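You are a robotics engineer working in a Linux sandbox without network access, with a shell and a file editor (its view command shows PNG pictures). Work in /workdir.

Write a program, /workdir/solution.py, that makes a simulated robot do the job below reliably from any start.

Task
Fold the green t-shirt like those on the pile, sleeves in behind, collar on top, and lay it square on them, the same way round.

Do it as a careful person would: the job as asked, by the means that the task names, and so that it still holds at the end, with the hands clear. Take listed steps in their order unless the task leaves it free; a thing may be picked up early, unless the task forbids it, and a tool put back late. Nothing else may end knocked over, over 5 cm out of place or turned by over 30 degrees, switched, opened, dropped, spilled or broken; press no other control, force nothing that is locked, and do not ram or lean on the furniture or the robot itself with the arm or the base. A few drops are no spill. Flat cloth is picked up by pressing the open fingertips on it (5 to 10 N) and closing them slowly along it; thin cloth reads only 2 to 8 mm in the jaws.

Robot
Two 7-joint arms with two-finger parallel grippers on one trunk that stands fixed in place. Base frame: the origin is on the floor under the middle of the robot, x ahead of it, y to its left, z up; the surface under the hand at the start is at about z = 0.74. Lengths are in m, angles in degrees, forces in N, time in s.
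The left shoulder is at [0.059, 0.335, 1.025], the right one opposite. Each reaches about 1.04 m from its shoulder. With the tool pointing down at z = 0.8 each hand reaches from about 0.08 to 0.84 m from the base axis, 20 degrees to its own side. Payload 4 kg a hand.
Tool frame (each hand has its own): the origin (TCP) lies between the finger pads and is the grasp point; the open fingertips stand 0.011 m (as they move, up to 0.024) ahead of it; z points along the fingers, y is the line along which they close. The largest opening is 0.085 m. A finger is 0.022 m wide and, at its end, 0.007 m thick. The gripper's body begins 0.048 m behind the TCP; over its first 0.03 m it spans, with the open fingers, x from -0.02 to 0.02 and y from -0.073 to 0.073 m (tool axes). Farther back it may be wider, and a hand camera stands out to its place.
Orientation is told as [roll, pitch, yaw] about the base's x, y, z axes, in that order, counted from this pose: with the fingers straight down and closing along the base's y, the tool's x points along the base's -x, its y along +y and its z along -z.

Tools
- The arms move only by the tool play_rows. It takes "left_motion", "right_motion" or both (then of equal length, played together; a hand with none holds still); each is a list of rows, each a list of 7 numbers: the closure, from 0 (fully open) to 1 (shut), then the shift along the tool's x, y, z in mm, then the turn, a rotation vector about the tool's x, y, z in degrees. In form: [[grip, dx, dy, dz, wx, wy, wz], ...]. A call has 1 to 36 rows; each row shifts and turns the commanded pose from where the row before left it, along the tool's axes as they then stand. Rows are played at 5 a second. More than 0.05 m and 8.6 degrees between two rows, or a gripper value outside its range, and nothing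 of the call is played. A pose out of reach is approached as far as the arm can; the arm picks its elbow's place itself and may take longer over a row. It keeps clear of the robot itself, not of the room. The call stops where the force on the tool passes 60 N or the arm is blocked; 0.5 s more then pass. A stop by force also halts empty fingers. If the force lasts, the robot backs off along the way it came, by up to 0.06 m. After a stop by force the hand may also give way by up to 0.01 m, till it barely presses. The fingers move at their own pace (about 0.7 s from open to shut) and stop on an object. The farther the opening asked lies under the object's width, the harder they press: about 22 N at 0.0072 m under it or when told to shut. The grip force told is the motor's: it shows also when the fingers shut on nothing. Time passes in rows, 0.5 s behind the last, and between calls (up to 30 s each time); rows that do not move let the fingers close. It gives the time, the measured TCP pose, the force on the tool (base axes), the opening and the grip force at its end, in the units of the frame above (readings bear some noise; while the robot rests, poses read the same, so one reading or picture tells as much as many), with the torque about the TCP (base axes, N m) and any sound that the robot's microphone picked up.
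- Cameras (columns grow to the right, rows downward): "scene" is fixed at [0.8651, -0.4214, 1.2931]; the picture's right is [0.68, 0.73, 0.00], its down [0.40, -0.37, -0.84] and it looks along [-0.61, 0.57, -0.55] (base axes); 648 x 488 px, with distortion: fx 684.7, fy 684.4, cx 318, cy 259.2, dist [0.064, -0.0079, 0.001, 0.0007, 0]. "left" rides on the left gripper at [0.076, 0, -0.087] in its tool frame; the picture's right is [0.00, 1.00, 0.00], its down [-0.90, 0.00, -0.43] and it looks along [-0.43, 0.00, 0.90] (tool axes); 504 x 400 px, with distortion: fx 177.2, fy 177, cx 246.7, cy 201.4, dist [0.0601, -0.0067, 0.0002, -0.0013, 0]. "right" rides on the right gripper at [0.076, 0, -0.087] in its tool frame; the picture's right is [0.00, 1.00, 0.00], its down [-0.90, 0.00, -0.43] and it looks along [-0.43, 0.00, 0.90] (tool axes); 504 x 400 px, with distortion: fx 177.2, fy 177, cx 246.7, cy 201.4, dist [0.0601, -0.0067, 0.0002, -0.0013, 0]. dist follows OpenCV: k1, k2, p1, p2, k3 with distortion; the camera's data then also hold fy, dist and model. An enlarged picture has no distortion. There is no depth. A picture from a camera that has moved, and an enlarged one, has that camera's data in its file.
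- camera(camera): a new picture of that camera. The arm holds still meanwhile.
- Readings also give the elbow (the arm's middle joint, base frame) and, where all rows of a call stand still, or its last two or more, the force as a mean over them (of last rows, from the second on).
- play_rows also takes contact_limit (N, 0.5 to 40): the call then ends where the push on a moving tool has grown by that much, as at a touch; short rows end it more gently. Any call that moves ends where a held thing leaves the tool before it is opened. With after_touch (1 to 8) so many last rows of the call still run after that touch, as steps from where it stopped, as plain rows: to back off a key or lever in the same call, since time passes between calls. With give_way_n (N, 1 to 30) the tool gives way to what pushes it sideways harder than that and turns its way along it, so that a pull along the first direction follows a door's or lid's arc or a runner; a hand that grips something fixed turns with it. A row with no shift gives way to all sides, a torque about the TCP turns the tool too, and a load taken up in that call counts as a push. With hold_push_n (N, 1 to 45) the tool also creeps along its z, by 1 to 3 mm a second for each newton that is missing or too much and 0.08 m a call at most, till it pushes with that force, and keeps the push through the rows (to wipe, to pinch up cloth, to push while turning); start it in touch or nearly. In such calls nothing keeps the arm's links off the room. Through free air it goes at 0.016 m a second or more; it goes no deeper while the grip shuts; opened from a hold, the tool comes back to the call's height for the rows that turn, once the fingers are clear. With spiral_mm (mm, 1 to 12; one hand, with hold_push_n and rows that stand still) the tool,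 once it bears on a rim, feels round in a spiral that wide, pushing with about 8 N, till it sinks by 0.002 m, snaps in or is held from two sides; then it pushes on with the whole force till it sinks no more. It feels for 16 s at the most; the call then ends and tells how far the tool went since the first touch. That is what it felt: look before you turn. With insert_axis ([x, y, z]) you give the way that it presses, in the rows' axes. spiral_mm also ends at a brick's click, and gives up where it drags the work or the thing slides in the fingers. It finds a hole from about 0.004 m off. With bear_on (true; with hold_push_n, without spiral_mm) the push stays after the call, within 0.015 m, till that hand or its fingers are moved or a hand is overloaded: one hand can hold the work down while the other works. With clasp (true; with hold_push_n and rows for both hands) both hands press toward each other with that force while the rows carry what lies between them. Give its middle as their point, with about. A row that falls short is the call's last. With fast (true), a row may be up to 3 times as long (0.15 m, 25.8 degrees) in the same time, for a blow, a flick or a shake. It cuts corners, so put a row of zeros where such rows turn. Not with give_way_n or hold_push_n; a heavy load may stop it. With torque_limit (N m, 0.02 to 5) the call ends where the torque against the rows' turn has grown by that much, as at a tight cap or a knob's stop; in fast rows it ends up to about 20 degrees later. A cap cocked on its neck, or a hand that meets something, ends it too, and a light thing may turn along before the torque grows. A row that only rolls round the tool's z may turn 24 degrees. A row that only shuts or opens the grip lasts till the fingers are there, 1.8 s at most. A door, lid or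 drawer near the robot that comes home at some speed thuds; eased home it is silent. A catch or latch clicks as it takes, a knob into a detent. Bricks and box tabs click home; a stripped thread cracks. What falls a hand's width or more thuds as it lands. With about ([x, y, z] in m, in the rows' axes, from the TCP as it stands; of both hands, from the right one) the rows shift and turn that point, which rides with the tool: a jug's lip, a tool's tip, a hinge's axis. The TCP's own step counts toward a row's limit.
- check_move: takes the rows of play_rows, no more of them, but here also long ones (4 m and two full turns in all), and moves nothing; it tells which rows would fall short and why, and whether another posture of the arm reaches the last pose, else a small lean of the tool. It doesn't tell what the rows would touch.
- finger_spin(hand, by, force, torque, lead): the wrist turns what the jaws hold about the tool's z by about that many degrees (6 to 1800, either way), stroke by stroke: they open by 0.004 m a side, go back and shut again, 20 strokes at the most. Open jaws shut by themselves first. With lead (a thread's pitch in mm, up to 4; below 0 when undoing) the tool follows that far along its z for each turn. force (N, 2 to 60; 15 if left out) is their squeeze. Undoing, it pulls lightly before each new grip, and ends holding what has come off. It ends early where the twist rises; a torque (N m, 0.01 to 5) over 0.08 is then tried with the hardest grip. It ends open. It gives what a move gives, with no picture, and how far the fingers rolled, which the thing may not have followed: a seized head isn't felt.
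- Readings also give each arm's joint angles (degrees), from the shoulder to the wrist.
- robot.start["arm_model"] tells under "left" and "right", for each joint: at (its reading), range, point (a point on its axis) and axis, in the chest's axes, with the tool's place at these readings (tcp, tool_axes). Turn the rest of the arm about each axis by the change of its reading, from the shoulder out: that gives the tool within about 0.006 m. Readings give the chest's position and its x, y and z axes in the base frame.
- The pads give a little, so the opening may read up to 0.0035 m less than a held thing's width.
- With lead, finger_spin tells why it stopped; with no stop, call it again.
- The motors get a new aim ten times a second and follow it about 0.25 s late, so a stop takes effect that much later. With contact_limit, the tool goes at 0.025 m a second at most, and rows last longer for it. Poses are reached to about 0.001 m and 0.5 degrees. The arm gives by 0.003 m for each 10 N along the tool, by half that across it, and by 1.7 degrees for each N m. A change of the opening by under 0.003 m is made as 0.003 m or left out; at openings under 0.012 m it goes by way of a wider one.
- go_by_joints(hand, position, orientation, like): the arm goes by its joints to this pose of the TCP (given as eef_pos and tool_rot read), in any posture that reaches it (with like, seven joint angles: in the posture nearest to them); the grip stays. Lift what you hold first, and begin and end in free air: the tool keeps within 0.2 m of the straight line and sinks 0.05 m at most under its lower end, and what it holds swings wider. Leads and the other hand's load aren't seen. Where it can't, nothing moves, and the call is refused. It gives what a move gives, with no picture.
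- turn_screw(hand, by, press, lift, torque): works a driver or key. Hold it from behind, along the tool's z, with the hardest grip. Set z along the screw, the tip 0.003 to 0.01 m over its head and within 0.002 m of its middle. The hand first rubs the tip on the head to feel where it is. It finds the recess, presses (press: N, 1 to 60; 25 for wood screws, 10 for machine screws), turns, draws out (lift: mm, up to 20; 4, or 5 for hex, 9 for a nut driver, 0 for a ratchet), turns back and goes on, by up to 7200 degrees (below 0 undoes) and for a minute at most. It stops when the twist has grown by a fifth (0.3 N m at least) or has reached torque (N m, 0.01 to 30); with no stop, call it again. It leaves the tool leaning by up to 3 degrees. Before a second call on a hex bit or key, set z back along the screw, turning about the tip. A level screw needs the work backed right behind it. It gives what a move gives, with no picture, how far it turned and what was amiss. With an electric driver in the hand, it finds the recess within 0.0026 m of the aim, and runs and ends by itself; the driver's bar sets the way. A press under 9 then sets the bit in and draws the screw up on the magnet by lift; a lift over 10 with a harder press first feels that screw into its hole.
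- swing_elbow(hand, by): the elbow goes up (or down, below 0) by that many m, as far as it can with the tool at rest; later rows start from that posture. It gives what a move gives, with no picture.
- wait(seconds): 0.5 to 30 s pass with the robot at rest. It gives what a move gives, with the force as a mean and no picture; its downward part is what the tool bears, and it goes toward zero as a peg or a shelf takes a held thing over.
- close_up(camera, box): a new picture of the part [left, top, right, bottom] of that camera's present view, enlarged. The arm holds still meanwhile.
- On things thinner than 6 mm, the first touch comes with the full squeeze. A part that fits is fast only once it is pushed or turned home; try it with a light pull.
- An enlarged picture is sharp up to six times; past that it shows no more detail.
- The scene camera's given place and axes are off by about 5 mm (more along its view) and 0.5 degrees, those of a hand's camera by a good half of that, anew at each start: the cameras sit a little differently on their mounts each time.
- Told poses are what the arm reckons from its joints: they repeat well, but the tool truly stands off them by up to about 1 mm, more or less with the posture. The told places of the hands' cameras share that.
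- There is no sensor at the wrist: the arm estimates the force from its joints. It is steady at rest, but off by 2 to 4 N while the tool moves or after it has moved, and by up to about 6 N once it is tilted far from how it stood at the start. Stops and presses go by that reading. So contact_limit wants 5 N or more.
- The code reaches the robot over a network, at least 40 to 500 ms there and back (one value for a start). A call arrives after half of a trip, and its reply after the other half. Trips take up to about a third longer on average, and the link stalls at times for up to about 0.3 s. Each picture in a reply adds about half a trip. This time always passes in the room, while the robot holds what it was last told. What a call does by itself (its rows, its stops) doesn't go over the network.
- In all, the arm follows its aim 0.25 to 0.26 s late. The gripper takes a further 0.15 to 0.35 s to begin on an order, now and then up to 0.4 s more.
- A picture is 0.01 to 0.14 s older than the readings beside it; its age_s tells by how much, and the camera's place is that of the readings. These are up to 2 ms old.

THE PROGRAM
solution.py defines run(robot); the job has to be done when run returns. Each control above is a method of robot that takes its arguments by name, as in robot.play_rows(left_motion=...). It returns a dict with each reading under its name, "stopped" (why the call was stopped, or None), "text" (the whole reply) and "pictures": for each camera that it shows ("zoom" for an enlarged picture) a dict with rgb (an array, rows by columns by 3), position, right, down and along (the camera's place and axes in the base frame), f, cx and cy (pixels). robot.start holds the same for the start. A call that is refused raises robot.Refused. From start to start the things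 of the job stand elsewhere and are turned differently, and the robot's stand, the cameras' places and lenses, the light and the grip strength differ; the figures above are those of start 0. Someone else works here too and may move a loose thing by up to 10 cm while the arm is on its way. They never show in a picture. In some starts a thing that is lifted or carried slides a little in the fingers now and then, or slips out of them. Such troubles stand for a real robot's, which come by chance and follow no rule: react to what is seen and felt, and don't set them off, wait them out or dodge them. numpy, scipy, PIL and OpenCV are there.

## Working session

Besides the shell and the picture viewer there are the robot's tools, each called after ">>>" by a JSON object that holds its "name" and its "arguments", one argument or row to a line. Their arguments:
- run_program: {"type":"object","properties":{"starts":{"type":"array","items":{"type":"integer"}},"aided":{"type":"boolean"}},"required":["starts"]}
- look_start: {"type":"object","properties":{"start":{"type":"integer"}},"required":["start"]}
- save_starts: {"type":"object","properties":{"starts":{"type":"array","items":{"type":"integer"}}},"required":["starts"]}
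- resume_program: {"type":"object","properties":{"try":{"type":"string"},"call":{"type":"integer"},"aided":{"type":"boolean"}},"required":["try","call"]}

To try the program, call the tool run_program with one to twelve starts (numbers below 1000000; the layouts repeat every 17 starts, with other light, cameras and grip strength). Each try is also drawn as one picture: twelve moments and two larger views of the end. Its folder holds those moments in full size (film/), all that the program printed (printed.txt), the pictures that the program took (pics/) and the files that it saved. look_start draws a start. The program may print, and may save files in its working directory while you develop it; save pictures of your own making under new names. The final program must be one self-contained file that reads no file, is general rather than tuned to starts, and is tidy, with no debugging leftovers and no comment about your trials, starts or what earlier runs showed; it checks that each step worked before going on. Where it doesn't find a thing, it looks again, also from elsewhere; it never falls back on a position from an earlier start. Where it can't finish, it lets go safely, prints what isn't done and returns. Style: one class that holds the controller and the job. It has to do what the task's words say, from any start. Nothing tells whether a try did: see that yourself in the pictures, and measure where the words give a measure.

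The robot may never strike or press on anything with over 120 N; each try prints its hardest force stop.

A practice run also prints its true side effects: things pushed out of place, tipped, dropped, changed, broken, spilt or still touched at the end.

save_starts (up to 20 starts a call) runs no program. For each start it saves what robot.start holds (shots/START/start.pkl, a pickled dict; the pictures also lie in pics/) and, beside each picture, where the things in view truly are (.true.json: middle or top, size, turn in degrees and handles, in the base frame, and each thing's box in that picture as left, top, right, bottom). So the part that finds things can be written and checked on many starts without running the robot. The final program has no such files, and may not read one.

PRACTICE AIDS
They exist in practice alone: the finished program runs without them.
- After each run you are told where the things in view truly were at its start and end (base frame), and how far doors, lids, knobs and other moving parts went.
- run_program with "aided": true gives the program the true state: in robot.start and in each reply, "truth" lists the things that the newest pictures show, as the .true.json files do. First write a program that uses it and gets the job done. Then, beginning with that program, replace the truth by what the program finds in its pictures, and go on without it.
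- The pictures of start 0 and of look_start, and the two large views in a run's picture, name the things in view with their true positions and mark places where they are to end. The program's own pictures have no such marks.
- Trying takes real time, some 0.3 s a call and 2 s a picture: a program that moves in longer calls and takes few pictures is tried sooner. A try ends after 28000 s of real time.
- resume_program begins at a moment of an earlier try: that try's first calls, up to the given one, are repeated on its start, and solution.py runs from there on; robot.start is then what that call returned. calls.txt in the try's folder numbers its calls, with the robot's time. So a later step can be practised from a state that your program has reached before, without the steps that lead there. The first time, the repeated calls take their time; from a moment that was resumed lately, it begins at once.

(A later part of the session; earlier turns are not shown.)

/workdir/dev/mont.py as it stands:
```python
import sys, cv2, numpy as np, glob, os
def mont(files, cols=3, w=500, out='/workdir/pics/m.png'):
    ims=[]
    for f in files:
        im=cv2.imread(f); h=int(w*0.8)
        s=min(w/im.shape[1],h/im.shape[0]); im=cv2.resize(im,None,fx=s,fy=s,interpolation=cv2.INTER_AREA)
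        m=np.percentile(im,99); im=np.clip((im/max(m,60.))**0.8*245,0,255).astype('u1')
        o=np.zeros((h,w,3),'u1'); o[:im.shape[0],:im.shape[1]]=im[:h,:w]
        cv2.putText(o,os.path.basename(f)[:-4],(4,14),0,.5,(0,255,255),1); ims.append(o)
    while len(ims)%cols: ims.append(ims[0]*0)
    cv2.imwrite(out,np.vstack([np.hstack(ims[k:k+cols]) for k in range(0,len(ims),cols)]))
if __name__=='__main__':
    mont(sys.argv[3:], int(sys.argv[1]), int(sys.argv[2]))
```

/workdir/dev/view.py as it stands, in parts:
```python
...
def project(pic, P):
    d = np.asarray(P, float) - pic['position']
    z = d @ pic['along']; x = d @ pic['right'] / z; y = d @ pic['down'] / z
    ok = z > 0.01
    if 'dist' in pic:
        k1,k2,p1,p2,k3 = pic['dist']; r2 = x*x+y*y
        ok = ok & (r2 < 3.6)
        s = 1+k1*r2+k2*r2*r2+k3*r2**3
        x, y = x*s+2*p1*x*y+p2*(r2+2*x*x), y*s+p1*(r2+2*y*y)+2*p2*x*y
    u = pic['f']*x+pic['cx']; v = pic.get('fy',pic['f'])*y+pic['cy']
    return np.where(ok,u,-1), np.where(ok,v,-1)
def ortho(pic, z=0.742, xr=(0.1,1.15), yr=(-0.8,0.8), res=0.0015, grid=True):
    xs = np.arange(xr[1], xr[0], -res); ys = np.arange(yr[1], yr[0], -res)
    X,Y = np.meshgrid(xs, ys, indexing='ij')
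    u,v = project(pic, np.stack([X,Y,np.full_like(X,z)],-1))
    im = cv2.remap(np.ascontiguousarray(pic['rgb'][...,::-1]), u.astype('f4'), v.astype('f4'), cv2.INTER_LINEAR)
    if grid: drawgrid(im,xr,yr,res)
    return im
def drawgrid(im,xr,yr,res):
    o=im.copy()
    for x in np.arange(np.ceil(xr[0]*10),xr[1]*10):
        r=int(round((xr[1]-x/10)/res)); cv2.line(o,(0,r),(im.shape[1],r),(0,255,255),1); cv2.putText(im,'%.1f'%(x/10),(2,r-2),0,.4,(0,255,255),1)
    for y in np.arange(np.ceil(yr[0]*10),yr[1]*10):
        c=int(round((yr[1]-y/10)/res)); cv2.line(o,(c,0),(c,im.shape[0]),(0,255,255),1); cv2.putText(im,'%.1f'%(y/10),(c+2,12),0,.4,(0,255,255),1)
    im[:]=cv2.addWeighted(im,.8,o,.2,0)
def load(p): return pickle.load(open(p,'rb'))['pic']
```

View /workdir/pics/m.png

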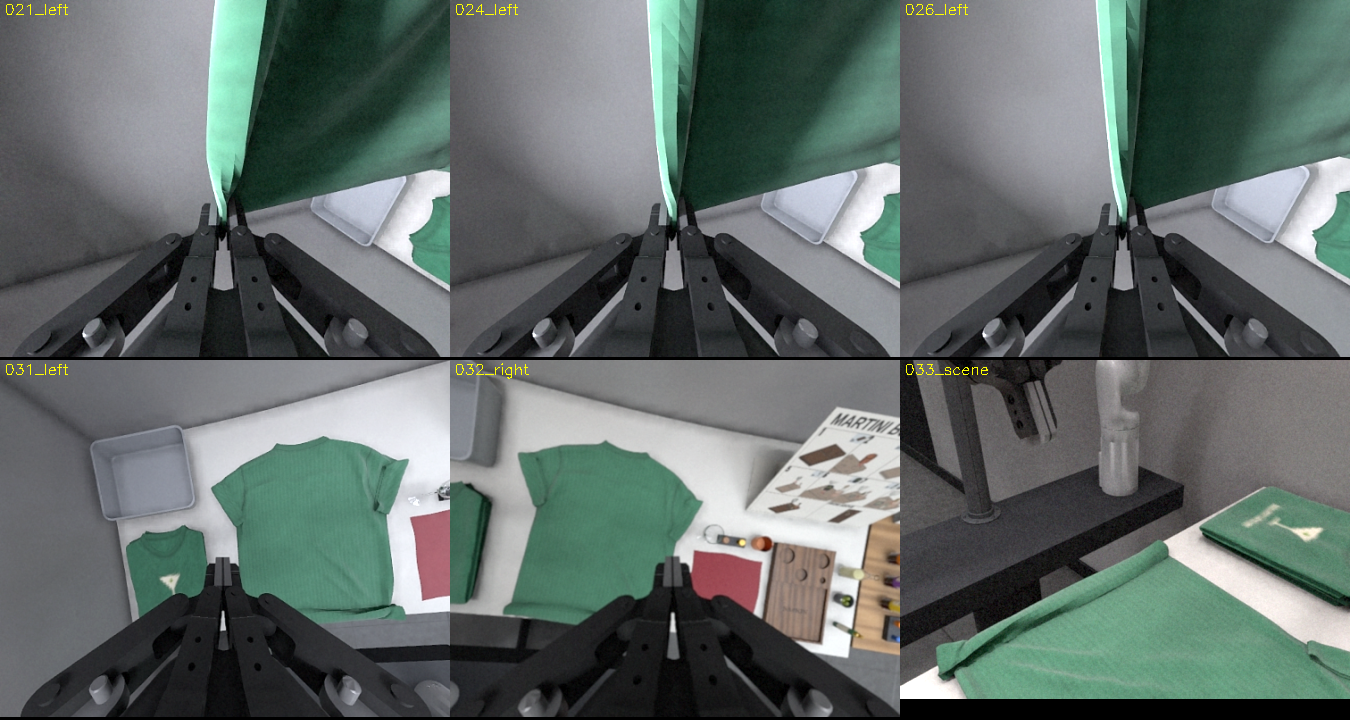

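View /workdir/pics/o.png

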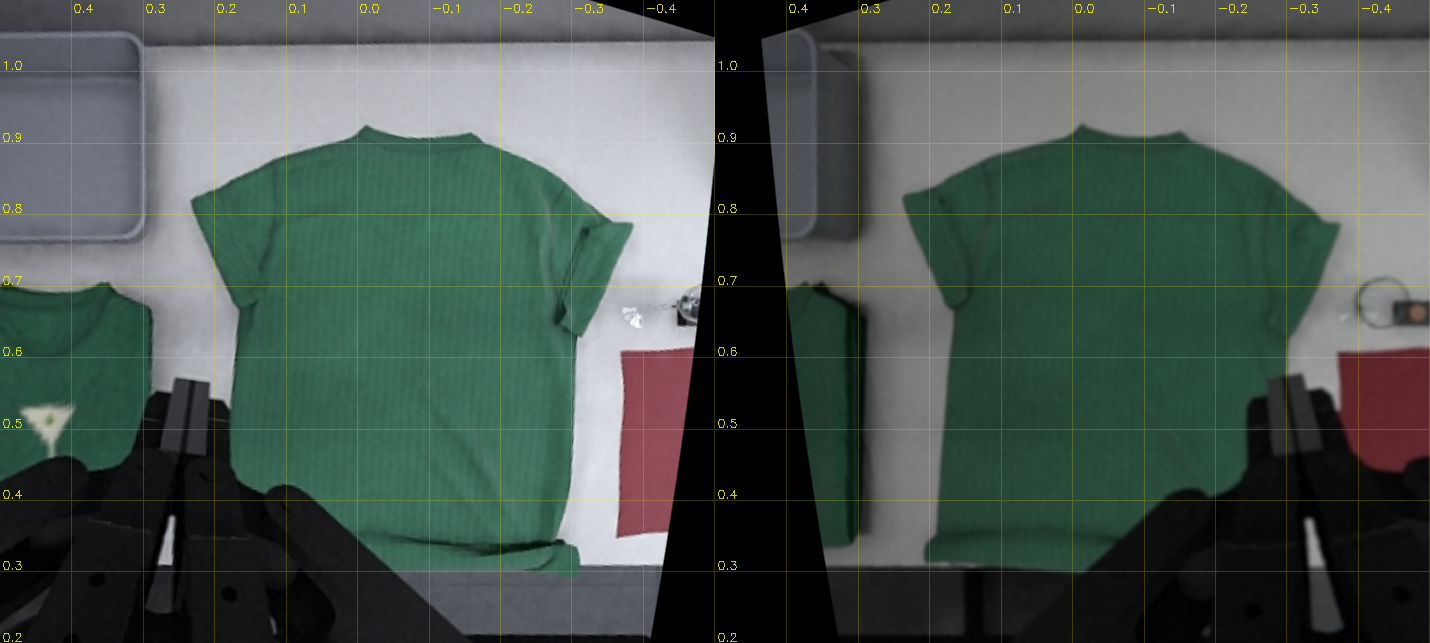

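```bash
cd /workdir; cat > dev/base.py <<'EOF'
import time, pickle
import numpy as np
import cv2
from scipy.spatial.transform import Rotation as Rot

DOWN = np.diag([-1.0, 1.0, -1.0])
HANDS = ("left", "right")
SIDE = {"left": 1.0, "right": -1.0}
T0 = time.time()

def unit(deg):
    return np.array([np.cos(np.radians(deg)), np.sin(np.radians(deg))])

def matrix(pose):
    """pose = x, y, z, yaw, lean_x, lean_y, grip"""
    lean = Rot.from_rotvec([pose[5], -pose[4], 0.0], degrees=True)
    return (lean * Rot.from_euler("z", pose[3], degrees=True)).as_matrix() @ DOWN

class Base:
    def __init__(self, robot):
        self.robot = robot
        self.state = robot.start
        self.shoulder = {h: np.array([0.059, 0.335 * SIDE[h], 1.025]) for h in HANDS}
        self.pose = {h: self.measured(h) for h in HANDS}
        for h in HANDS:
            w = self.state[h + "_grip_width"]
            self.pose[h][6] = 1.0 if w < 0.02 else 1 - w / 0.085
        self.table = 0.741

    def rot(self, h):
        return Rot.from_euler("xyz", self.state[h + "_tool_rot"], degrees=True).as_matrix() @ DOWN

    def measured(self, h):
        R = self.rot(h)
        z = R[:, 2]
        lean = np.degrees(np.arccos(np.clip(-z[2], -1, 1))) * z[:2] / max(np.hypot(*z[:2]), 1e-9)
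        flat = Rot.from_rotvec([-lean[1], lean[0], 0.0], degrees=True).as_matrix() @ R
        yaw = np.degrees(np.arctan2(-flat[1, 0], -flat[0, 0]))
        p = np.array(self.state[h + "_eef_pos"], float)
        d = p - self.shoulder[h]
        guess = np.degrees(np.arctan2(d[1], d[0])) + SIDE[h] * (180 - self.state[h + "_joint angles"][6])
        yaw += 360 * np.round((guess - yaw) / 360)
        return np.array([*p, yaw, *lean, 0.0])

    def reaches(self, h, p, lean):
        wrist = np.asarray(p) - 0.31 * matrix([0, 0, 0, 0, *lean])[:, 2] - self.shoulder[h]
        d = np.linalg.norm(wrist)
        if not 0.27 < d < 0.72:
            return False
        a, b = 0.421, 0.314
        rise = np.arcsin(wrist[2] / d) - np.arccos((b * b + d * d - a * a) / (2 * b * d))
        fore = np.array([*(np.cos(rise) * wrist[:2] / np.hypot(*wrist[:2])), np.sin(rise)])
        return fore @ matrix([0, 0, 0, 0, *lean])[:, 2] > np.cos(np.radians(100))

    def lean(self, h, p, toward=None, least=0.0):
        d = np.asarray(p[:2]) - self.shoulder[h][:2]
        d = d / np.linalg.norm(d) if toward is None else unit(toward)
        for t in np.arange(least, 91, 2.0):
            if self.reaches(h, p, t * d):
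                return t * d
        return 80 * d

    def at(self, h, xy, z, yaw=None, lean=None, grip=None):
        p = np.array([xy[0], xy[1], z])
        lean = self.lean(h, p) if lean is None else lean
        return np.array([*p, self.pose[h][3] if yaw is None else yaw, *lean, self.pose[h][6] if grip is None else grip])

    def move(self, *ways, step=0.045, **kw):
        hands = [h for h in HANDS if any(h in w for w in ways)]
        cur = {h: self.pose[h].copy() for h in hands}
        paths = {h: [] for h in hands}
        for way in ways:
            n = way.get("rows", 1)
            goal = {h: np.array(way.get(h, cur[h]), float) for h in hands}
            for h in hands:
                d = goal[h] - cur[h]
                n = max(n, int(np.ceil(np.linalg.norm(d[:3]) / way.get("step", step))), int(np.ceil(np.linalg.norm(d[3:6]) / (24 if kw.get("fast") else 8.0))))
            for h in hands:
                paths[h] += [cur[h] + (goal[h] - cur[h]) * k / n for k in range(1, n + 1)]
            cur = goal
        for i in range(0, len(paths[hands[0]]), 36):
            rows = {}
            for h in hands:
                p, R = np.array(self.state[h + "_eef_pos"], float), self.rot(h)
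                rows[h] = []
                for q in paths[h][i:i + 36]:
                    Q = matrix(q)
                    shift = R.T @ (q[:3] - p)
                    turn = Rot.from_matrix(R.T @ Q).as_rotvec(degrees=True)
                    k = 3 if kw.get("fast") else 1
                    shift *= min(1, k * 0.0495 / max(np.linalg.norm(shift), 1e-9))
                    turn *= min(1, k * 8.5 / max(np.linalg.norm(turn), 1e-9))
                    rows[h].append([float(np.clip(q[6], 0, 1)), *(shift * 1000).tolist(), *turn.tolist()])
                    p, R = p + R @ shift, R @ Rot.from_rotvec(turn, degrees=True).as_matrix()
            self.state = self.robot.play_rows(**{h + "_motion": rows[h] for h in hands}, **kw)
            for h in hands:
                want = paths[h][i:i + 36][-1]
                got = self.measured(h)
                got[6] = want[6]
                off = np.linalg.norm(got[:3] - want[:3]) > 0.006 or "hold_push_n" in kw or self.state["stopped"]
                self.pose[h] = got if off else want.copy()
            if self.state["stopped"]:
                break
        return self.state["stopped"]

    def log(self, tag=""):
        s = self.state
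        print(tag, "t=%.1f real=%.0f" % (s["time"], time.time() - T0), (s["stopped"] or "")[:90], [l[:150] for l in s["text"].split("\n") if "reach" in l or "sound" in l or "clear" in l] or "")
        for h in HANDS:
            print("   ", h[0].upper(), np.round(s[h + "_eef_pos"], 3), np.round(self.measured(h)[3:6]), "F", s[h + "_contact_force"], "w%.4f f%.0f" % (s[h + "_grip_width"], s[h + "_finger_force"]), np.round(s[h + "_joint angles"]).astype(int))
        th = self.truth()
        if th: print("    own", th["own_corners"], "neck", th["neck"], "open", th["lies_open"], "top", th["top_z"])

    def truth(self, name="green t-shirt"):
        tr = self.state.get("truth") or []
        for th in tr["things"] if isinstance(tr, dict) else tr:
            if th["name"] == name: return th

    def snap(self, cam, tag=None, box=None):
        r = self.robot.camera(camera=cam) if box is None else self.robot.close_up(camera=cam, box=box)
        pic = r["pictures"][cam if box is None else "zoom"]
        if r.get("truth"): self.state["truth"] = r["truth"]
        if tag:
            pickle.dump({"pic": pic, "truth": r.get("truth")}, open(tag + ".pkl", "wb"))
        return pic

    def tip(self, grip, lean=(0, 0)):
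        """height of the TCP over a surface that the fingertips touch"""
        ahead = 0.024 - 0.0567 + np.sqrt(0.057 ** 2 - (0.0425 * (1 - grip) - 0.006) ** 2)
        t = np.radians(np.hypot(*lean))
        return ahead * np.cos(t) + 0.010 * np.sin(t)

    def pinch(self, spots, opening=0.045, above=0.05, surface=None, push=7):
        """spots: hand -> (xy, yaw, lean)"""
        g = 1 - opening / 0.085
        z0 = self.table if surface is None else surface
        def way(dz, grip): return {h: self.at(h, xy, z0 + self.tip(grip, lean) + dz, yaw, lean, grip) for h, (xy, yaw, lean) in spots.items()}
        self.move(way(above, g), {**way(0.003, g), "step": 0.025})
        self.log("down")
        here = {h: self.pose[h].copy() for h in spots}
        ways = [{**here, "rows": 3}]
        for grip in np.linspace(g, 1, 4)[1:]:
            ways.append({h: np.r_[here[h][:6], grip] for h in spots})
        self.move(*ways, hold_push_n=push)
        self.log("pinched")

    def release(self, hands=HANDS, opening=0.035, up=0.07):
        g = 1 - opening / 0.085
        opened = {h: np.r_[self.pose[h][:6], g] for h in hands}
        self.move(opened, {**{h: opened[h] + [0, 0, up, 0, 0, 0, 0] for h in hands}, "step": 0.025})

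    def survey(self, tag, yc=-0.04, x=0.56):
        near = lambda h: 90 * SIDE[h] if abs(self.pose[h][3]) < 180 else 270 * SIDE[h]
        self.move({h: self.at(h, (x, yc + SIDE[h] * 0.2), 1.17, 90 * SIDE[h], grip=1) for h in HANDS})
        self.snap("left", tag + "_left"); self.snap("right", tag + "_right")
        self.log(tag)
EOF
cat > dev/e4.py <<'EOF'
def run(robot):
    b = Base(robot)
    B, A = [np.array(c[:2]) for c in b.truth()["own_corners"][:2]]
    A = A + [-0.008, -0.018]; B = B + [-0.002, 0.022]
    spots = {"left": (A, 90, (0, 0)), "right": (B, -270, (0, 0))}
    b.move({h: b.at(h, s[0], 0.95, s[1], s[2], 0.45) for h, s in spots.items()})
    b.pinch(spots)
    def hem(c, z, ang, w, yaw):
        d = unit(90 + ang) * w / 2
        return {"left": b.at("left", np.array(c) + d, z, yaw[0] + ang), "right": b.at("right", np.array(c) - d, z, yaw[1] + ang)}
    y1 = (90, -270)
    b.move({**hem((A + B) / 2, 0.82, 0, np.linalg.norm(A - B), y1), "step": 0.02}, hem((0.6, -0.05), 1.1, 0, 0.43, y1), hem((0.56, -0.02), 1.40, 0, 0.44, y1))
    b.log("up")
    b.move(*[hem((0.56, -0.02 + a / 90 * 0.17), 1.40, a, 0.44, y1) for a in (15, 30, 45, 60, 75, 90)])
    b.log("turned")
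    b.snap("scene")
    b.move(hem((0.56, 0.2), 1.3, 90, 0.44, y1), hem((0.56, 0.15), 0.95, 90, 0.44, y1), hem((0.56, -0.03), 0.785, 90, 0.44, y1), hem((0.56, -0.06), 0.775, 90, 0.44, y1))
    b.log("laid")
    b.release()
    b.move({h: b.at(h, (0.5, 0.22 * SIDE[h]), 1.0) for h in HANDS})
    b.survey("a")
EOF
cat dev/base.py dev/e4.py > solution.py
cat >> dev/view.py <<'EOF'
def both(run, tag, xr=(0.15,1.05), yr=(-0.5,0.65), res=0.0013, z=0.745, grid=True):
    """stitch: each pixel from the camera that sees it best"""
    import os
    xs = np.arange(xr[1], xr[0], -res); ys = np.arange(yr[1], yr[0], -res)
    X,Y = np.meshgrid(xs, ys, indexing='ij'); P=np.stack([X,Y,np.full_like(X,z)],-1)
    best=np.full(X.shape,1e9); out=np.zeros(X.shape+(3,),'u1')
    for c in ('left','right'):
        f=f'/workdir/runs/{run}/{tag}_{c}.pkl'
        if not os.path.exists(f): continue
        pic=load(f); u,v=project(pic,P); im=ortho(pic,z,xr,yr,res,False)
        m=np.percentile(pic['rgb'],97); im=np.clip((im/max(m,50.))**0.8*235,0,255).astype('u1')
        H,W=pic['rgb'].shape[:2]
        cost=np.linalg.norm(P[...,:2]-pic['position'][:2],axis=-1)+10*(v>215+np.abs(u-pic['cx'])*0.55)+100*((u<0)|(u>W-1)|(v<0)|(v>H-1))
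        s=cost<best; out[s]=im[s]; best[s]=cost[s]
    if grid: drawgrid(out,xr,yr,res)
    cv2.putText(out,run+' '+tag,(30,32),0,.6,(255,255,255),2)
    return out
if __name__=='__main__':
    run=sys.argv[1]; tags=sys.argv[2:]
    res=0.0013 if len(tags)==1 else 0.0017 if len(tags)<=4 else 0.0024
    ims=[both(run,t,res=res) for t in tags]; cols=1 if len(ims)==1 else 2 if len(ims)<=4 else 3
    while len(ims)%cols: ims.append(ims[0]*0)
    cv2.imwrite('/workdir/pics/o.png',np.vstack([np.hstack(ims[k:k+cols]) for k in range(0,len(ims),cols)]))
EOF
```

```text
(no output)
```

>>> {"name": "run_program", "arguments": {
  "starts": [0],
  "aided": true
}}

```text
start 0: the program ran to its end; ended at 41 s after 12 calls; force stops 0; side effects: none; picture: runs/005_start0/film.png
truly, at the start (base frame, m): green t-shirt middle [0.545, -0.055, 0.753], its own corners (two of the hem, then the upper outer ends) [[0.748, -0.272, 0.742], [0.734, 0.151, 0.741], [0.41, 0.195, 0.751], [0.444, -0.291, 0.777]], the middle of its top edge [0.408, -0.049, 0.742], 45% lying open; small martini glass middle [0.667, -0.395, 0.796], turned 90.0 degrees; folded green t-shirt middle [0.523, 0.426, 0.769], turned -89.0 degrees; napkin middle [0.479, -0.495, 0.74], its own corners [[0.345, -0.359, 0.741], [0.341, -0.619, 0.742], [0.604, -0.626, 0.741], [0.608, -0.366, 0.741]], 100% lying open; folded green t-shirt middle [0.541, 0.431, 0.749], turned -91.0 degrees; carafe stopper middle [0.66, -0.468, 0.758], turned 90.0 degrees; small holder middle [0.66, -0.496, 0.746], turned -90.0 degrees; atomiser cap middle [0.66, -0.522, 0.764], turned 90.0 degrees
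truly, at the end (base frame, m): green t-shirt middle [0.585, 0.127, 0.756], its own corners (two of the hem, then the upper outer ends) [[0.799, -0.057, 0.747], [0.32, -0.069, 0.75], [0.328, 0.208, 0.741], [0.813, 0.273, 0.741]], the middle of its top edge [0.592, 0.183, 0.742], 49% lying open; small martini glass middle [0.667, -0.395, 0.796], turned 90.0 degrees
down t=10.1 real=9  
    L [0.726 0.134 0.766] [90. -0.  0.] F [0.1, -0.6, 0.4] w0.0467 f0 [ 12  71 -17  37  16  74  68]
    R [ 0.747 -0.25   0.766] [-270.    0.   -0.] F [-0.4, -0.2, -1.3] w0.0448 f0 [  6  69  -1  40   1  72 -97]
    own [[0.746, -0.272, 0.742], [0.734, 0.151, 0.741], [0.41, 0.195, 0.751], [0.444, -0.291, 0.777]] neck [0.408, -0.049, 0.742] open 0.45 top 0.79
pinched t=17.9 real=51  
    L [0.727 0.132 0.765] [90.  1. -0.] F [-1.8, 0.3, 6.5] w0.0061 f6 [ 12  70 -17  38  16  72  67]
    R [ 0.748 -0.25   0.766] [-270.    1.    0.] F [-0.6, -0.6, 7.8] w0.0072 f6 [  6  69  -1  41   1  70 -97]
    own [[0.746, -0.267, 0.744], [0.728, 0.152, 0.743], [0.41, 0.195, 0.751], [0.444, -0.292, 0.777]] neck [0.408, -0.049, 0.742] open 0.45 top 0.79
up t=22.0 real=75  
    L [0.564 0.2   1.395] [90. 34. -9.] F [0.8, -0.9, -1.0] w0.0044 f22 [  4  16 -21  31  10  98  72]
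    R [ 0.569 -0.239  1.395] [-270.   34.    7.] F [1.7, 0.1, -3.4] w0.0055 f2 [   8   16   -2   30    0   99 -100]
    own [[0.581, -0.254, 1.375], [0.578, 0.217, 1.374], [0.626, 0.246, 0.872], [0.607, -0.202, 0.907]] neck [0.607, -0.056, 0.779] open 0.12 top 1.401
turned t=26.9 real=98  
    L [0.34 0.15 1.4 ] [180.  28. -18.] F [1.4, 0.8, 0.9] w0.0044 f22 [ -9 -10 -24  55 -14 101 -23]
    R [0.78  0.149 1.401] [-180.   65.   43.] F [-1.7, 1.1, -1.4] w0.0036 f22 [ 31  41 -11  28  12  34 -38]
    own [[0.807, 0.156, 1.408], [0.332, 0.14, 1.37], [0.327, 0.155, 0.873], [0.808, 0.183, 0.914]] neck [0.614, 0.15, 0.788] open 0.09 top 1.41
laid t=31.6 real=124  
    L [ 0.341 -0.061  0.777] [180.   0.  -0.] F [0.0, 1.4, 1.4] w0.0044 f21 [ 38  46 -27  98  29  42 -79]
    R [ 0.783 -0.06   0.776] [-180.    9.    4.] F [-0.5, -0.6, 0.9] w0.0036 f21 [ 18  76 -11  23  11  71 -23]
    own [[0.803, -0.059, 0.755], [0.32, -0.062, 0.753], [0.328, 0.208, 0.741], [0.813, 0.273, 0.741]] neck [0.592, 0.183, 0.742] open 0.46 top 0.805
a t=40.2 real=140  
    L [0.56  0.161 1.17 ] [90.  6. -2.] F [0.1, -0.7, -0.3] w0.0000 f16 [ -3  34 -55  47  31 103  54]
    R [ 0.56  -0.242  1.17 ] [-90.   4.   1.] F [-0.8, -0.2, -1.2] w0.0000 f18 [ -7  29 -36  50  18 101  69]
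    own [[0.799, -0.057, 0.747], [0.32, -0.069, 0.75], [0.328, 0.208, 0.741], [0.813, 0.273, 0.741]] neck [0.592, 0.183, 0.742] open 0.49 top 0.805
```

```bash
cd /workdir; python3 dev/view.py 005_start0 a; cat runs/005_start0/calls.txt
```

```text
1 8.0 s play_rows
2 10.1 s play_rows
3 17.9 s play_rows
4 22.0 s play_rows
5 26.9 s play_rows
6 27.1 s camera
7 31.6 s play_rows
8 33.1 s play_rows
9 36.4 s play_rows
10 40.2 s play_rows
11 40.4 s camera
12 40.7 s camera
```

View /workdir/pics/o.png

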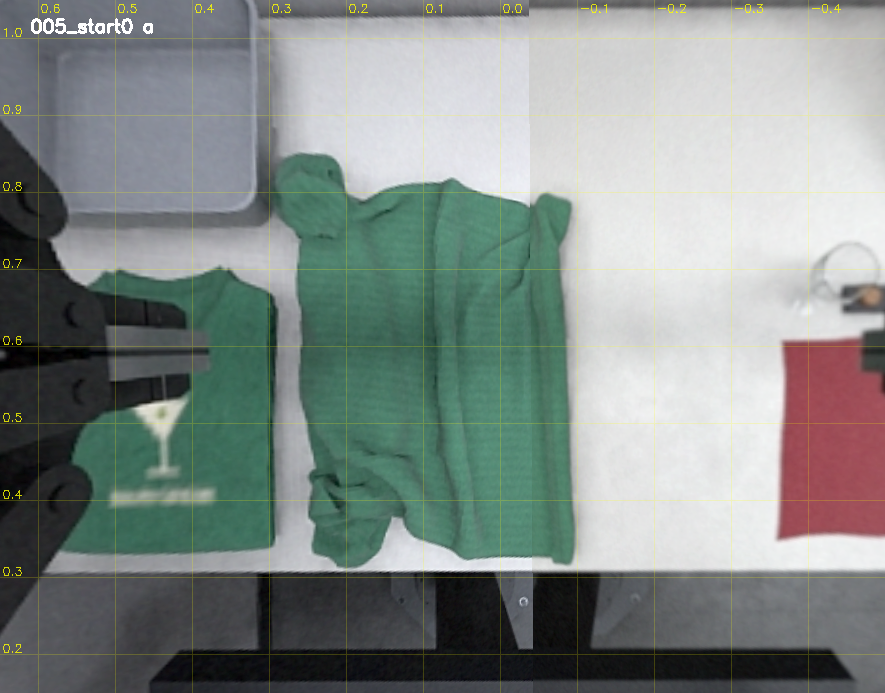

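```bash
cd /workdir; cat > dev/e5.py <<'EOF'
def run(robot):
    b = Base(robot)
    B, A = [np.array(c[:2]) for c in b.truth()["own_corners"][:2]]
    print(A, B)
    pL = B + [-0.012, 0.0]; pR = A + [0.012, 0.008]
    spots = {"left": (pL, 125, b.lean("left", [*pL, 0.766], toward=-55)), "right": (pR, -270, (0, 0))}
    print(spots)
    b.move({"left": b.at("left", (0.65, 0.15), 0.95, 125, None, 0.5), "right": b.at("right", (0.4, -0.2), 0.95, -270, None, 0.5)})
    b.pinch(spots, opening=0.04)
    b.snap("left"); b.snap("right")
    def hem(c, z, ang, w, yaw):
        d = unit(90 + ang) * w / 2
        return {"left": b.at("left", np.array(c) + d, z, yaw[0] + ang), "right": b.at("right", np.array(c) - d, z, yaw[1] + ang)}
    y1 = (205, -180)
    b.move({**hem((pL + pR) / 2, 0.82, -90, 0.45, y1), "step": 0.02}, hem((0.55, 0.06), 1.1, -90, 0.45, y1), hem((0.55, 0.08), 1.40, -90, 0.45, y1),
           *[hem((0.55 - 0.2 * (1 + a / 90), -0.04 - a / 90 * 0.12), 1.41, a, 0.45, y1) for a in (-75, -60, -45, -30, -15, 0)])
    b.log("turned")
    b.move(hem((0.30, -0.04), 1.40, 0, 0.46, y1))
    b.log("ready")
    b.snap("scene"); b.snap("right")
    b.move(hem((0.30, -0.04), 1.35, 0, 0.46, y1), hem((0.6, -0.04), 1.06, 0, 0.46, y1), hem((0.86, -0.04), 0.80, 0, 0.46, y1), hem((0.91, -0.04), 0.775, 0, 0.46, y1))
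    b.log("laid")
    b.release()
    b.survey("a")
    b.snap("left", "z_left", [0, 0, 252, 200]); b.snap("right", "z_right", [252, 0, 504, 200])
EOF
cat dev/base.py dev/e5.py > solution.py
```

```text
(no output)
```

>>> {"name": "resume_program", "arguments": {
  "try": "005_start0",
  "call": 12,
  "aided": true
}}

```text
start 0: the program ran to its end; ended at 80 s after 16 calls; force stops 0; side effects: none; picture: runs/006_start0/film.png
truly, at the start (base frame, m): green t-shirt middle [0.545, -0.055, 0.753], its own corners (two of the hem, then the upper outer ends) [[0.748, -0.272, 0.742], [0.734, 0.151, 0.741], [0.41, 0.195, 0.751], [0.444, -0.291, 0.777]], the middle of its top edge [0.408, -0.049, 0.742], 45% lying open; small martini glass middle [0.667, -0.395, 0.796], turned 90.0 degrees; folded green t-shirt middle [0.523, 0.426, 0.769], turned -89.0 degrees; napkin middle [0.479, -0.495, 0.74], its own corners [[0.345, -0.359, 0.741], [0.341, -0.619, 0.742], [0.604, -0.626, 0.741], [0.608, -0.366, 0.741]], 100% lying open; folded green t-shirt middle [0.541, 0.431, 0.749], turned -91.0 degrees; carafe stopper middle [0.66, -0.468, 0.758], turned 90.0 degrees; small holder middle [0.66, -0.496, 0.746], turned -90.0 degrees; atomiser cap middle [0.66, -0.522, 0.764], turned 90.0 degrees
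truly, at the end (base frame, m): green t-shirt middle [0.596, -0.042, 0.744], its own corners (two of the hem, then the upper outer ends) [[0.918, 0.197, 0.755], [0.941, -0.263, 0.756], [0.399, -0.293, 0.758], [0.392, 0.205, 0.755]], the middle of its top edge [0.292, -0.051, 0.735], 87% lying open; small martini glass middle [0.667, -0.395, 0.796], turned 90.0 degrees
[ 0.32  -0.069] [ 0.799 -0.057]
{'left': (array([ 0.787, -0.057]), 125, array([ 13.76583447, -19.65964906])), 'right': (array([ 0.332, -0.061]), -270, (0, 0))}
down t=49.3 real=169  
    L [ 0.788 -0.057  0.77 ] [125.  14. -20.] F [0.5, -0.6, 0.6] w0.0412 f0 [ 16  80 -43  27  33  58  25]
    R [ 0.332 -0.06   0.767] [-270.   -0.    0.] F [-1.6, 0.1, 0.9] w0.0405 f0 [  41   37   -5  118    6   25 -140]
    own [[0.797, -0.061, 0.753], [0.32, -0.07, 0.746], [0.328, 0.208, 0.741], [0.813, 0.273, 0.741]] neck [0.592, 0.183, 0.742] open 0.49 top 0.805
pinched t=56.8 real=225  
    L [ 0.789 -0.06   0.768] [125.  14. -20.] F [-1.7, -0.5, 7.3] w0.0047 f4 [ 16  81 -43  26  32  58  25]
    R [ 0.335 -0.06   0.768] [-270.    1.    0.] F [1.9, 0.6, 7.2] w0.0051 f4 [  42   37   -4  119    6   24 -141]
    own [[0.794, -0.068, 0.752], [0.334, -0.071, 0.755], [0.328, 0.208, 0.741], [0.813, 0.273, 0.741]] neck [0.592, 0.183, 0.742] open 0.49 top 0.805
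turned t=65.4 real=277  
    L [0.352 0.182 1.406] [205.  32. -16.] F [1.1, -0.1, -0.1] w0.0029 f22 [-26 -13 -26  56 -20 101 -37]
    R [ 0.355 -0.262  1.407] [-180.   36.    9.] F [-1.6, 0.7, -1.5] w0.0021 f22 [ 51 -17  15  60  18 100 -26]
    own [[0.361, 0.177, 1.391], [0.381, -0.26, 1.403], [0.394, -0.288, 0.84], [0.306, 0.175, 0.853]] neck [0.378, -0.031, 0.742] open 0.1 top 1.407
ready t=66.5 real=282  
    L [0.299 0.19  1.4  ] [205.  31. -19.] F [1.0, -1.1, 0.2] w0.0029 f22 [-23 -19 -15  62 -27 105 -33]
    R [ 0.3  -0.27  1.4 ] [-180.   37.   10.] F [-1.2, 1.3, -2.4] w0.0021 f22 [ 50 -23   8  65  19 102 -31]
    own [[0.309, 0.184, 1.385], [0.327, -0.267, 1.396], [0.323, -0.285, 0.835], [0.297, 0.193, 0.844]] neck [0.36, -0.027, 0.742] open 0.13 top 1.4
laid t=72.8 real=316  
    L [0.909 0.192 0.774] [205.  28.  -4.] F [0.8, -1.1, 0.5] w0.0029 f22 [  4  79 -28  26  33  51 -43]
    R [ 0.908 -0.271  0.773] [-180.   26.    2.] F [-1.2, 1.1, -1.3] w0.0021 f22 [ 11  78  36  26 -41  55   7]
    own [[0.918, 0.19, 0.759], [0.933, -0.27, 0.764], [0.399, -0.293, 0.759], [0.392, 0.205, 0.755]] neck [0.293, -0.051, 0.735] open 0.86 top 0.773
a t=78.8 real=333  
    L [0.56  0.159 1.17 ] [90.  6. -2.] F [0.1, -0.4, 1.5] w0.0000 f18 [ -4  35 -58  47  33 103  53]
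    R [ 0.56  -0.24   1.171] [-90.   4.   1.] F [0.0, 0.5, -0.3] w0.0000 f18 [ 23  26  27  51 -13 101  88]
    own [[0.918, 0.197, 0.755], [0.941, -0.263, 0.756], [0.399, -0.293, 0.758], [0.392, 0.205, 0.755]] neck [0.292, -0.051, 0.735] open 0.87 top 0.769
```

```bash
cd /workdir; python3 dev/view.py 006_start0 a; python3 dev/mont.py 3 450 $(ls runs/006_start0/pics/*.png | grep -v 000_ | tail -8 | sed -n '1,4p;7,8p')
```

```text
(no output)
```

View /workdir/pics/o.png

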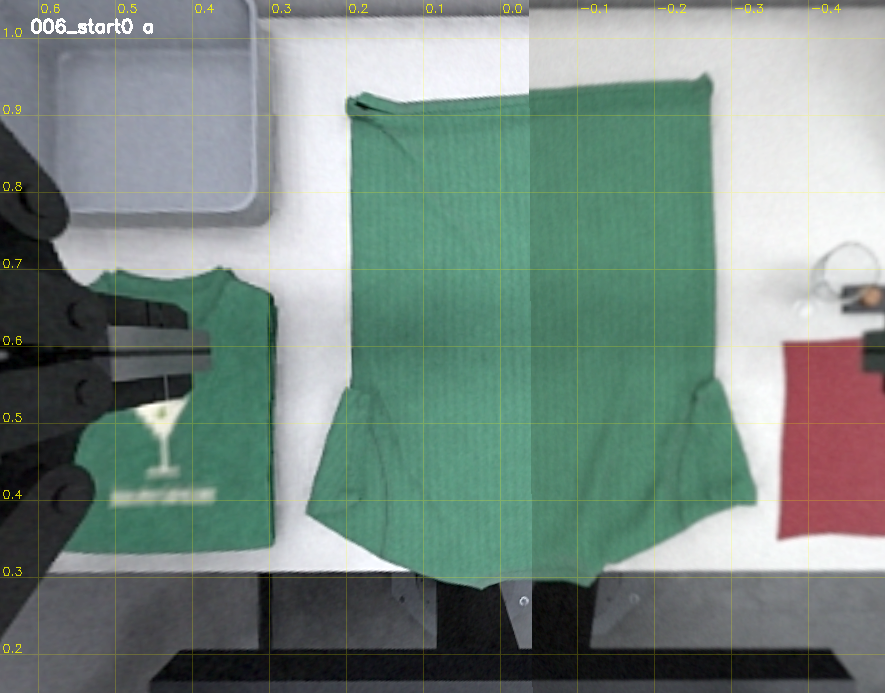

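View /workdir/pics/m.png

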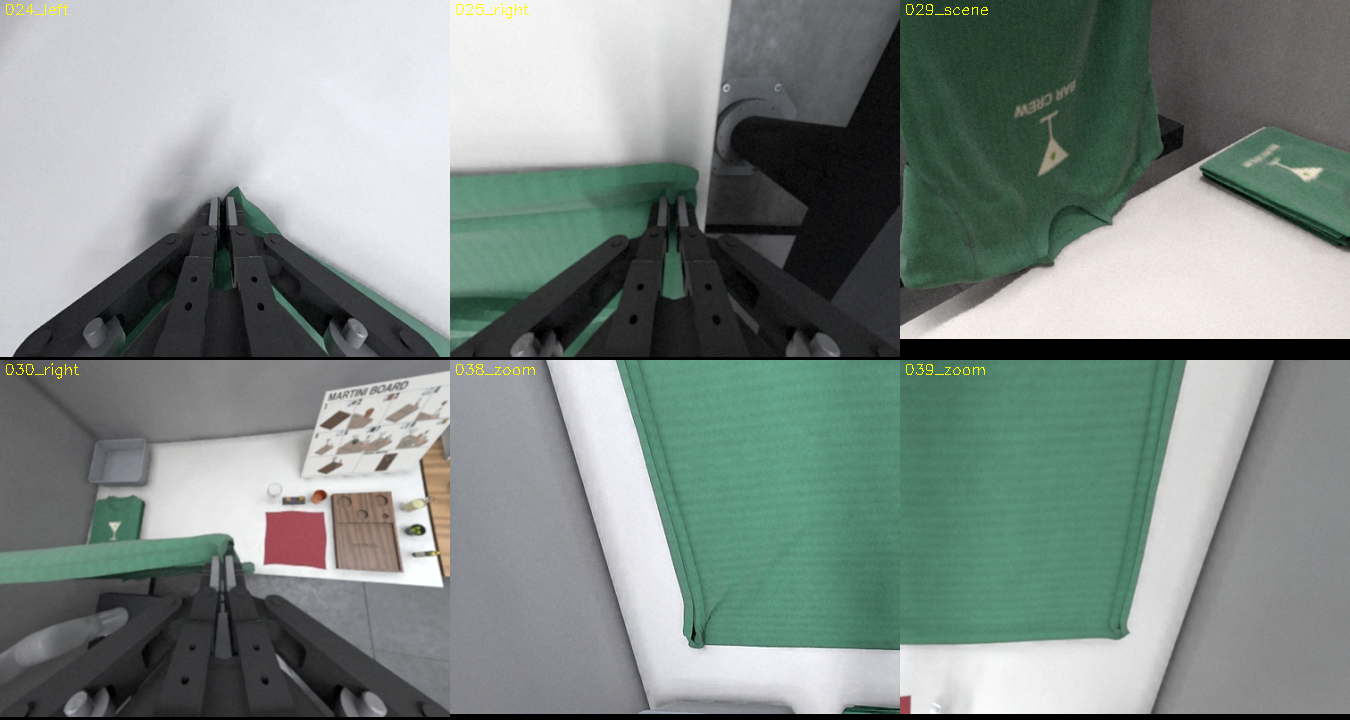

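```bash
cd /workdir; cat runs/006_start0/calls.txt | tail -6; cat >> dev/base.py <<'EOF'

    def zoom(self, cam, pic, P, half, tag=None):
        d = np.array(P) - pic["position"]
        z = d @ pic["along"]
        u, v = pic["f"] * (d @ pic["right"]) / z + pic["cx"], pic["f"] * (d @ pic["down"]) / z + pic["cy"]
        H, W = pic["rgb"].shape[:2]
        u = np.clip(u, half, W - half); v = np.clip(v, half * .8, H - half * .8)
        return self.snap(cam, tag, [int(u - half), int(v - half * .8), int(u + half), int(v + half * .8)])

    def grasp_pose(self, h, xy, closing, prefer=None):
        """yaw and lean for a pinch that closes as nearly along `closing` as the reach allows"""
        d = np.asarray(xy) - self.shoulder[h][:2]
        az = np.degrees(np.arctan2(d[1], d[0]))
        off = (closing + 90 - az + 90) % 180 - 90
        p = [*xy, self.table + 0.025]
        best = None
        for k in np.linspace(1, 0, 10):
            toward = az + off * k
            lean = self.lean(h, p, toward)
            cost = np.hypot(*lean) + 0.6 * abs(off) * (1 - k)
            if best is None or cost < best[0]:
                best = (cost, toward, lean)
        return best[1] + SIDE[h] * 180, best[2]

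    def arc(self, ends, height, land=0.012, n=10):
        start = {h: self.pose[h].copy() for h in ends}
        ways = []
        for k in range(1, n + 1):
            s = (1 - np.cos(np.pi * k / n)) / 2
            way = {}
            for h, e in ends.items():
                xy = start[h][:2] + s * (np.asarray(e) - start[h][:2])
                z = start[h][2] + land * k / n + height[h] * np.sin(np.pi * k / n)
                way[h] = self.at(h, xy, z)
            ways.append(way)
        self.move(*ways, step=0.03)
EOF
cat > dev/e6.py <<'EOF'
def run(robot):
    b = Base(robot)
    pl = b.snap("left"); b.zoom("left", pl, [0.45, 0.2, 0.745], 55)
    pr = b.snap("right"); b.zoom("right", pr, [0.45, -0.28, 0.745], 55)
    def fold(pts, line):
        spots = {h: (np.array(p), *b.grasp_pose(h, p, 90)) for h, p in pts.items()}
        print(spots)
        b.move({h: b.at(h, s[0], 0.9, s[1], None, 0.5) for h, s in spots.items()})
        b.pinch(spots, opening=0.04)
        b.arc({h: (p[0], 2 * line - p[1]) for h, p in pts.items()}, {h: 0.65 * abs(p[1] - line) for h, p in pts.items()})
        b.log("folded")
        b.release()
    fold({"left": (0.895, 0.19), "right": (0.395, 0.235)}, 0.098)
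    b.move({"left": b.at("left", (0.65, 0.2), 1.0), "right": b.at("right", (0.45, -0.15), 1.0)})
    b.survey("a")
    fold({"right": (0.915, -0.268), "left": (0.408, -0.315)}, -0.182)
    b.move({"left": b.at("left", (0.45, 0.1), 1.0), "right": b.at("right", (0.65, -0.25), 1.0)})
    b.survey("b")
EOF
cat dev/base.py dev/e6.py > solution.py
```

```text
23 74.5 s play_rows
24 78.8 s play_rows
25 79.0 s camera
26 79.3 s camera
27 79.6 s close_up
28 79.9 s close_up
```

>>> {"name": "resume_program", "arguments": {
  "try": "006_start0",
  "call": 26,
  "aided": true
}}

```text
start 0: the program ran to its end; ended at 124 s after 22 calls; force stops 0; side effects: none; picture: runs/007_start0/film.png
truly, at the start (base frame, m): green t-shirt middle [0.545, -0.055, 0.753], its own corners (two of the hem, then the upper outer ends) [[0.748, -0.272, 0.742], [0.734, 0.151, 0.741], [0.41, 0.195, 0.751], [0.444, -0.291, 0.777]], the middle of its top edge [0.408, -0.049, 0.742], 45% lying open; small martini glass middle [0.667, -0.395, 0.796], turned 90.0 degrees; folded green t-shirt middle [0.523, 0.426, 0.769], turned -89.0 degrees; napkin middle [0.479, -0.495, 0.74], its own corners [[0.345, -0.359, 0.741], [0.341, -0.619, 0.742], [0.604, -0.626, 0.741], [0.608, -0.366, 0.741]], 100% lying open; folded green t-shirt middle [0.541, 0.431, 0.749], turned -91.0 degrees; carafe stopper middle [0.66, -0.468, 0.758], turned 90.0 degrees; small holder middle [0.66, -0.496, 0.746], turned -90.0 degrees; atomiser cap middle [0.66, -0.522, 0.764], turned 90.0 degrees
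truly, at the end (base frame, m): green t-shirt middle [0.598, -0.074, 0.746], its own corners (two of the hem, then the upper outer ends) [[0.92, -0.028, 0.767], [0.94, -0.24, 0.756], [0.404, -0.292, 0.757], [0.396, -0.052, 0.753]], the middle of its top edge [0.297, -0.041, 0.739], 69% lying open; small martini glass middle [0.667, -0.395, 0.796], turned 90.0 degrees
6]] neck [0.297, -0.041, 0.739] open 0.67 top 0.779
a t=106.2 real=289  
    L [0.561 0.159 1.17 ] [90.  6. -2.] F [-0.3, -0.3, -1.4] w0.0000 f17 [ -5  38 -68  46  41 106  50]
    R [ 0.56  -0.239  1.17 ] [-90.   4.   1.] F [-0.3, 0.0, -0.7] w0.0000 f16 [ 25  26  29  52 -13 101  88]
    own [[0.92, -0.028, 0.767], [0.94, -0.24, 0.756], [0.404, -0.292, 0.757], [0.396, -0.052, 0.753]] neck [0.297, -0.041, 0.739] open 0.69 top 0.781
{'right': (array([ 0.915, -0.268]), np.float64(-179.99999999999997), array([2.80000000e+01, 1.77958802e-14])), 'left': (array([ 0.408, -0.315]), np.float64(180.00000000000003), array([8.00000000e+00, 4.96052409e-15]))}
down t=110.9 real=293  ['left hand out of reach, approached as far as the arm can: row 1 (row 1: the arm would meet the other arm; short by 0.042 m and 5.0 degrees)']
    L [ 0.462 -0.144  0.997] [147.   4.  -5.] F [-0.6, 0.2, 0.7] w0.0424 f0 [ 32  46 -43  56  32  80 -34]
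    R [ 0.824 -0.261  0.955] [-157.   23.    2.] F [-0.7, 0.8, -1.4] w0.0424 f0 [ 18  55  36  46 -34  63  32]
    own [[0.92, -0.028, 0.767], [0.94, -0.24, 0.756], [0.404, -0.292, 0.757], [0.396, -0.052, 0.753]] neck [0.297, -0.041, 0.739] open 0.69 top 0.781
pinched t=113.4 real=295  
    L [ 0.463 -0.145  0.985] [147.   4.  -5.] F [-0.1, -0.1, 2.5] w0.0000 f18 [ 32  47 -43  57  32  79 -34]
    R [ 0.832 -0.26   0.937] [-157.   23.    1.] F [-1.1, 0.6, -1.0] w0.0000 f16 [ 17  57  36  45 -34  62  32]
    own [[0.92, -0.028, 0.767], [0.94, -0.24, 0.756], [0.404, -0.292, 0.757], [0.396, -0.052, 0.753]] neck [0.297, -0.041, 0.739] open 0.69 top 0.781
folded t=115.1 real=298  ['left hand out of reach, approached as far as the arm can: row 1 (row 1: the arm would meet the other arm; short by 0.008 m and 2.0 degrees)']
    L [ 0.462 -0.143  1.005] [148.   1.  -2.] F [-0.3, -1.1, -0.9] w0.0000 f18 [ 36  49 -38  46  28  90 -30]
    R [ 0.834 -0.256  0.955] [-157.   18.    2.] F [-0.7, 0.2, -0.7] w0.0000 f16 [ 10  61  22  26 -22  77  23]
    own [[0.92, -0.028, 0.767], [0.94, -0.24, 0.756], [0.404, -0.292, 0.757], [0.396, -0.052, 0.753]] neck [0.297, -0.041, 0.739] open 0.69 top 0.781
b t=123.1 real=308  
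    L [0.56 0.16 1.17] [90.  6. -2.] F [-0.4, -1.1, -0.4] w0.0000 f16 [ -3  35 -54  47  31 103  55]
    R [ 0.559 -0.24   1.169] [-90.   4.   1.] F [0.6, -0.1, -0.7] w0.0000 f17 [ 14  25   8  51  -4 100  82]
    own [[0.92, -0.028, 0.767], [0.94, -0.24, 0.756], [0.404, -0.292, 0.757], [0.396, -0.052, 0.753]] neck [0.297, -0.041, 0.739] open 0.69 top 0.781
```

```bash
cd /workdir; head -14 runs/007_start0/printed.txt; python3 dev/view.py 007_start0 a; python3 dev/mont.py 2 500 $(ls runs/007_start0/pics/*zoom.png | tail -2)
```

```text
{'left': (array([0.895, 0.19 ]), np.float64(179.99999999999997), array([ 2.60000000e+01, -1.37034478e-14])), 'right': (array([0.395, 0.235]), np.float64(-180.0), array([ 0., -0.]))}
down t=86.6 real=187  
    L [0.895 0.188 0.767] [180.  26.  -0.] F [1.8, 0.0, 1.8] w0.0401 f0 [  4  80 -39  28  51  54 -26]
    R [0.395 0.235 0.767] [-180.    0.    0.] F [-0.8, 0.1, 0.5] w0.0395 f0 [ 72  66  36  54 -35  68 -42]
    own [[0.914, 0.195, 0.763], [0.94, -0.263, 0.756], [0.399, -0.293, 0.758], [0.39, 0.204, 0.743]] neck [0.292, -0.051, 0.735] open 0.87 top 0.769
pinched t=94.3 real=235  
    L [0.9   0.189 0.768] [180.  26.  -0.] F [-0.6, -1.9, 7.5] w0.0047 f6 [  5  81 -40  23  50  56 -24]
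    R [0.396 0.235 0.768] [-180.    0.    0.] F [-0.6, -2.0, 7.7] w0.0061 f4 [ 72  66  36  54 -34  69 -42]
    own [[0.923, 0.191, 0.766], [0.941, -0.247, 0.758], [0.404, -0.292, 0.757], [0.392, 0.221, 0.742]] neck [0.297, -0.04, 0.739] open 0.88 top 0.769
folded t=98.6 real=267  
    L [0.895 0.008 0.775] [180.  33. -13.] F [0.1, -0.8, 2.7] w0.0044 f4 [ 14  82 -40  27  50  42 -36]
    R [ 0.395 -0.039  0.774] [-180.   -0.    0.] F [-0.2, 0.5, -0.1] w0.0055 f4 [ 62  43  32 108 -35  40  -9]
    own [[0.918, 0.007, 0.775], [0.94, -0.24, 0.756], [0.404, -0.292, 0.757], [0.392, -0.05, 0.746]] neck [0.297, -0.041, 0.739] open 0.67 top 0.779
a t=106.2 real=289  
```

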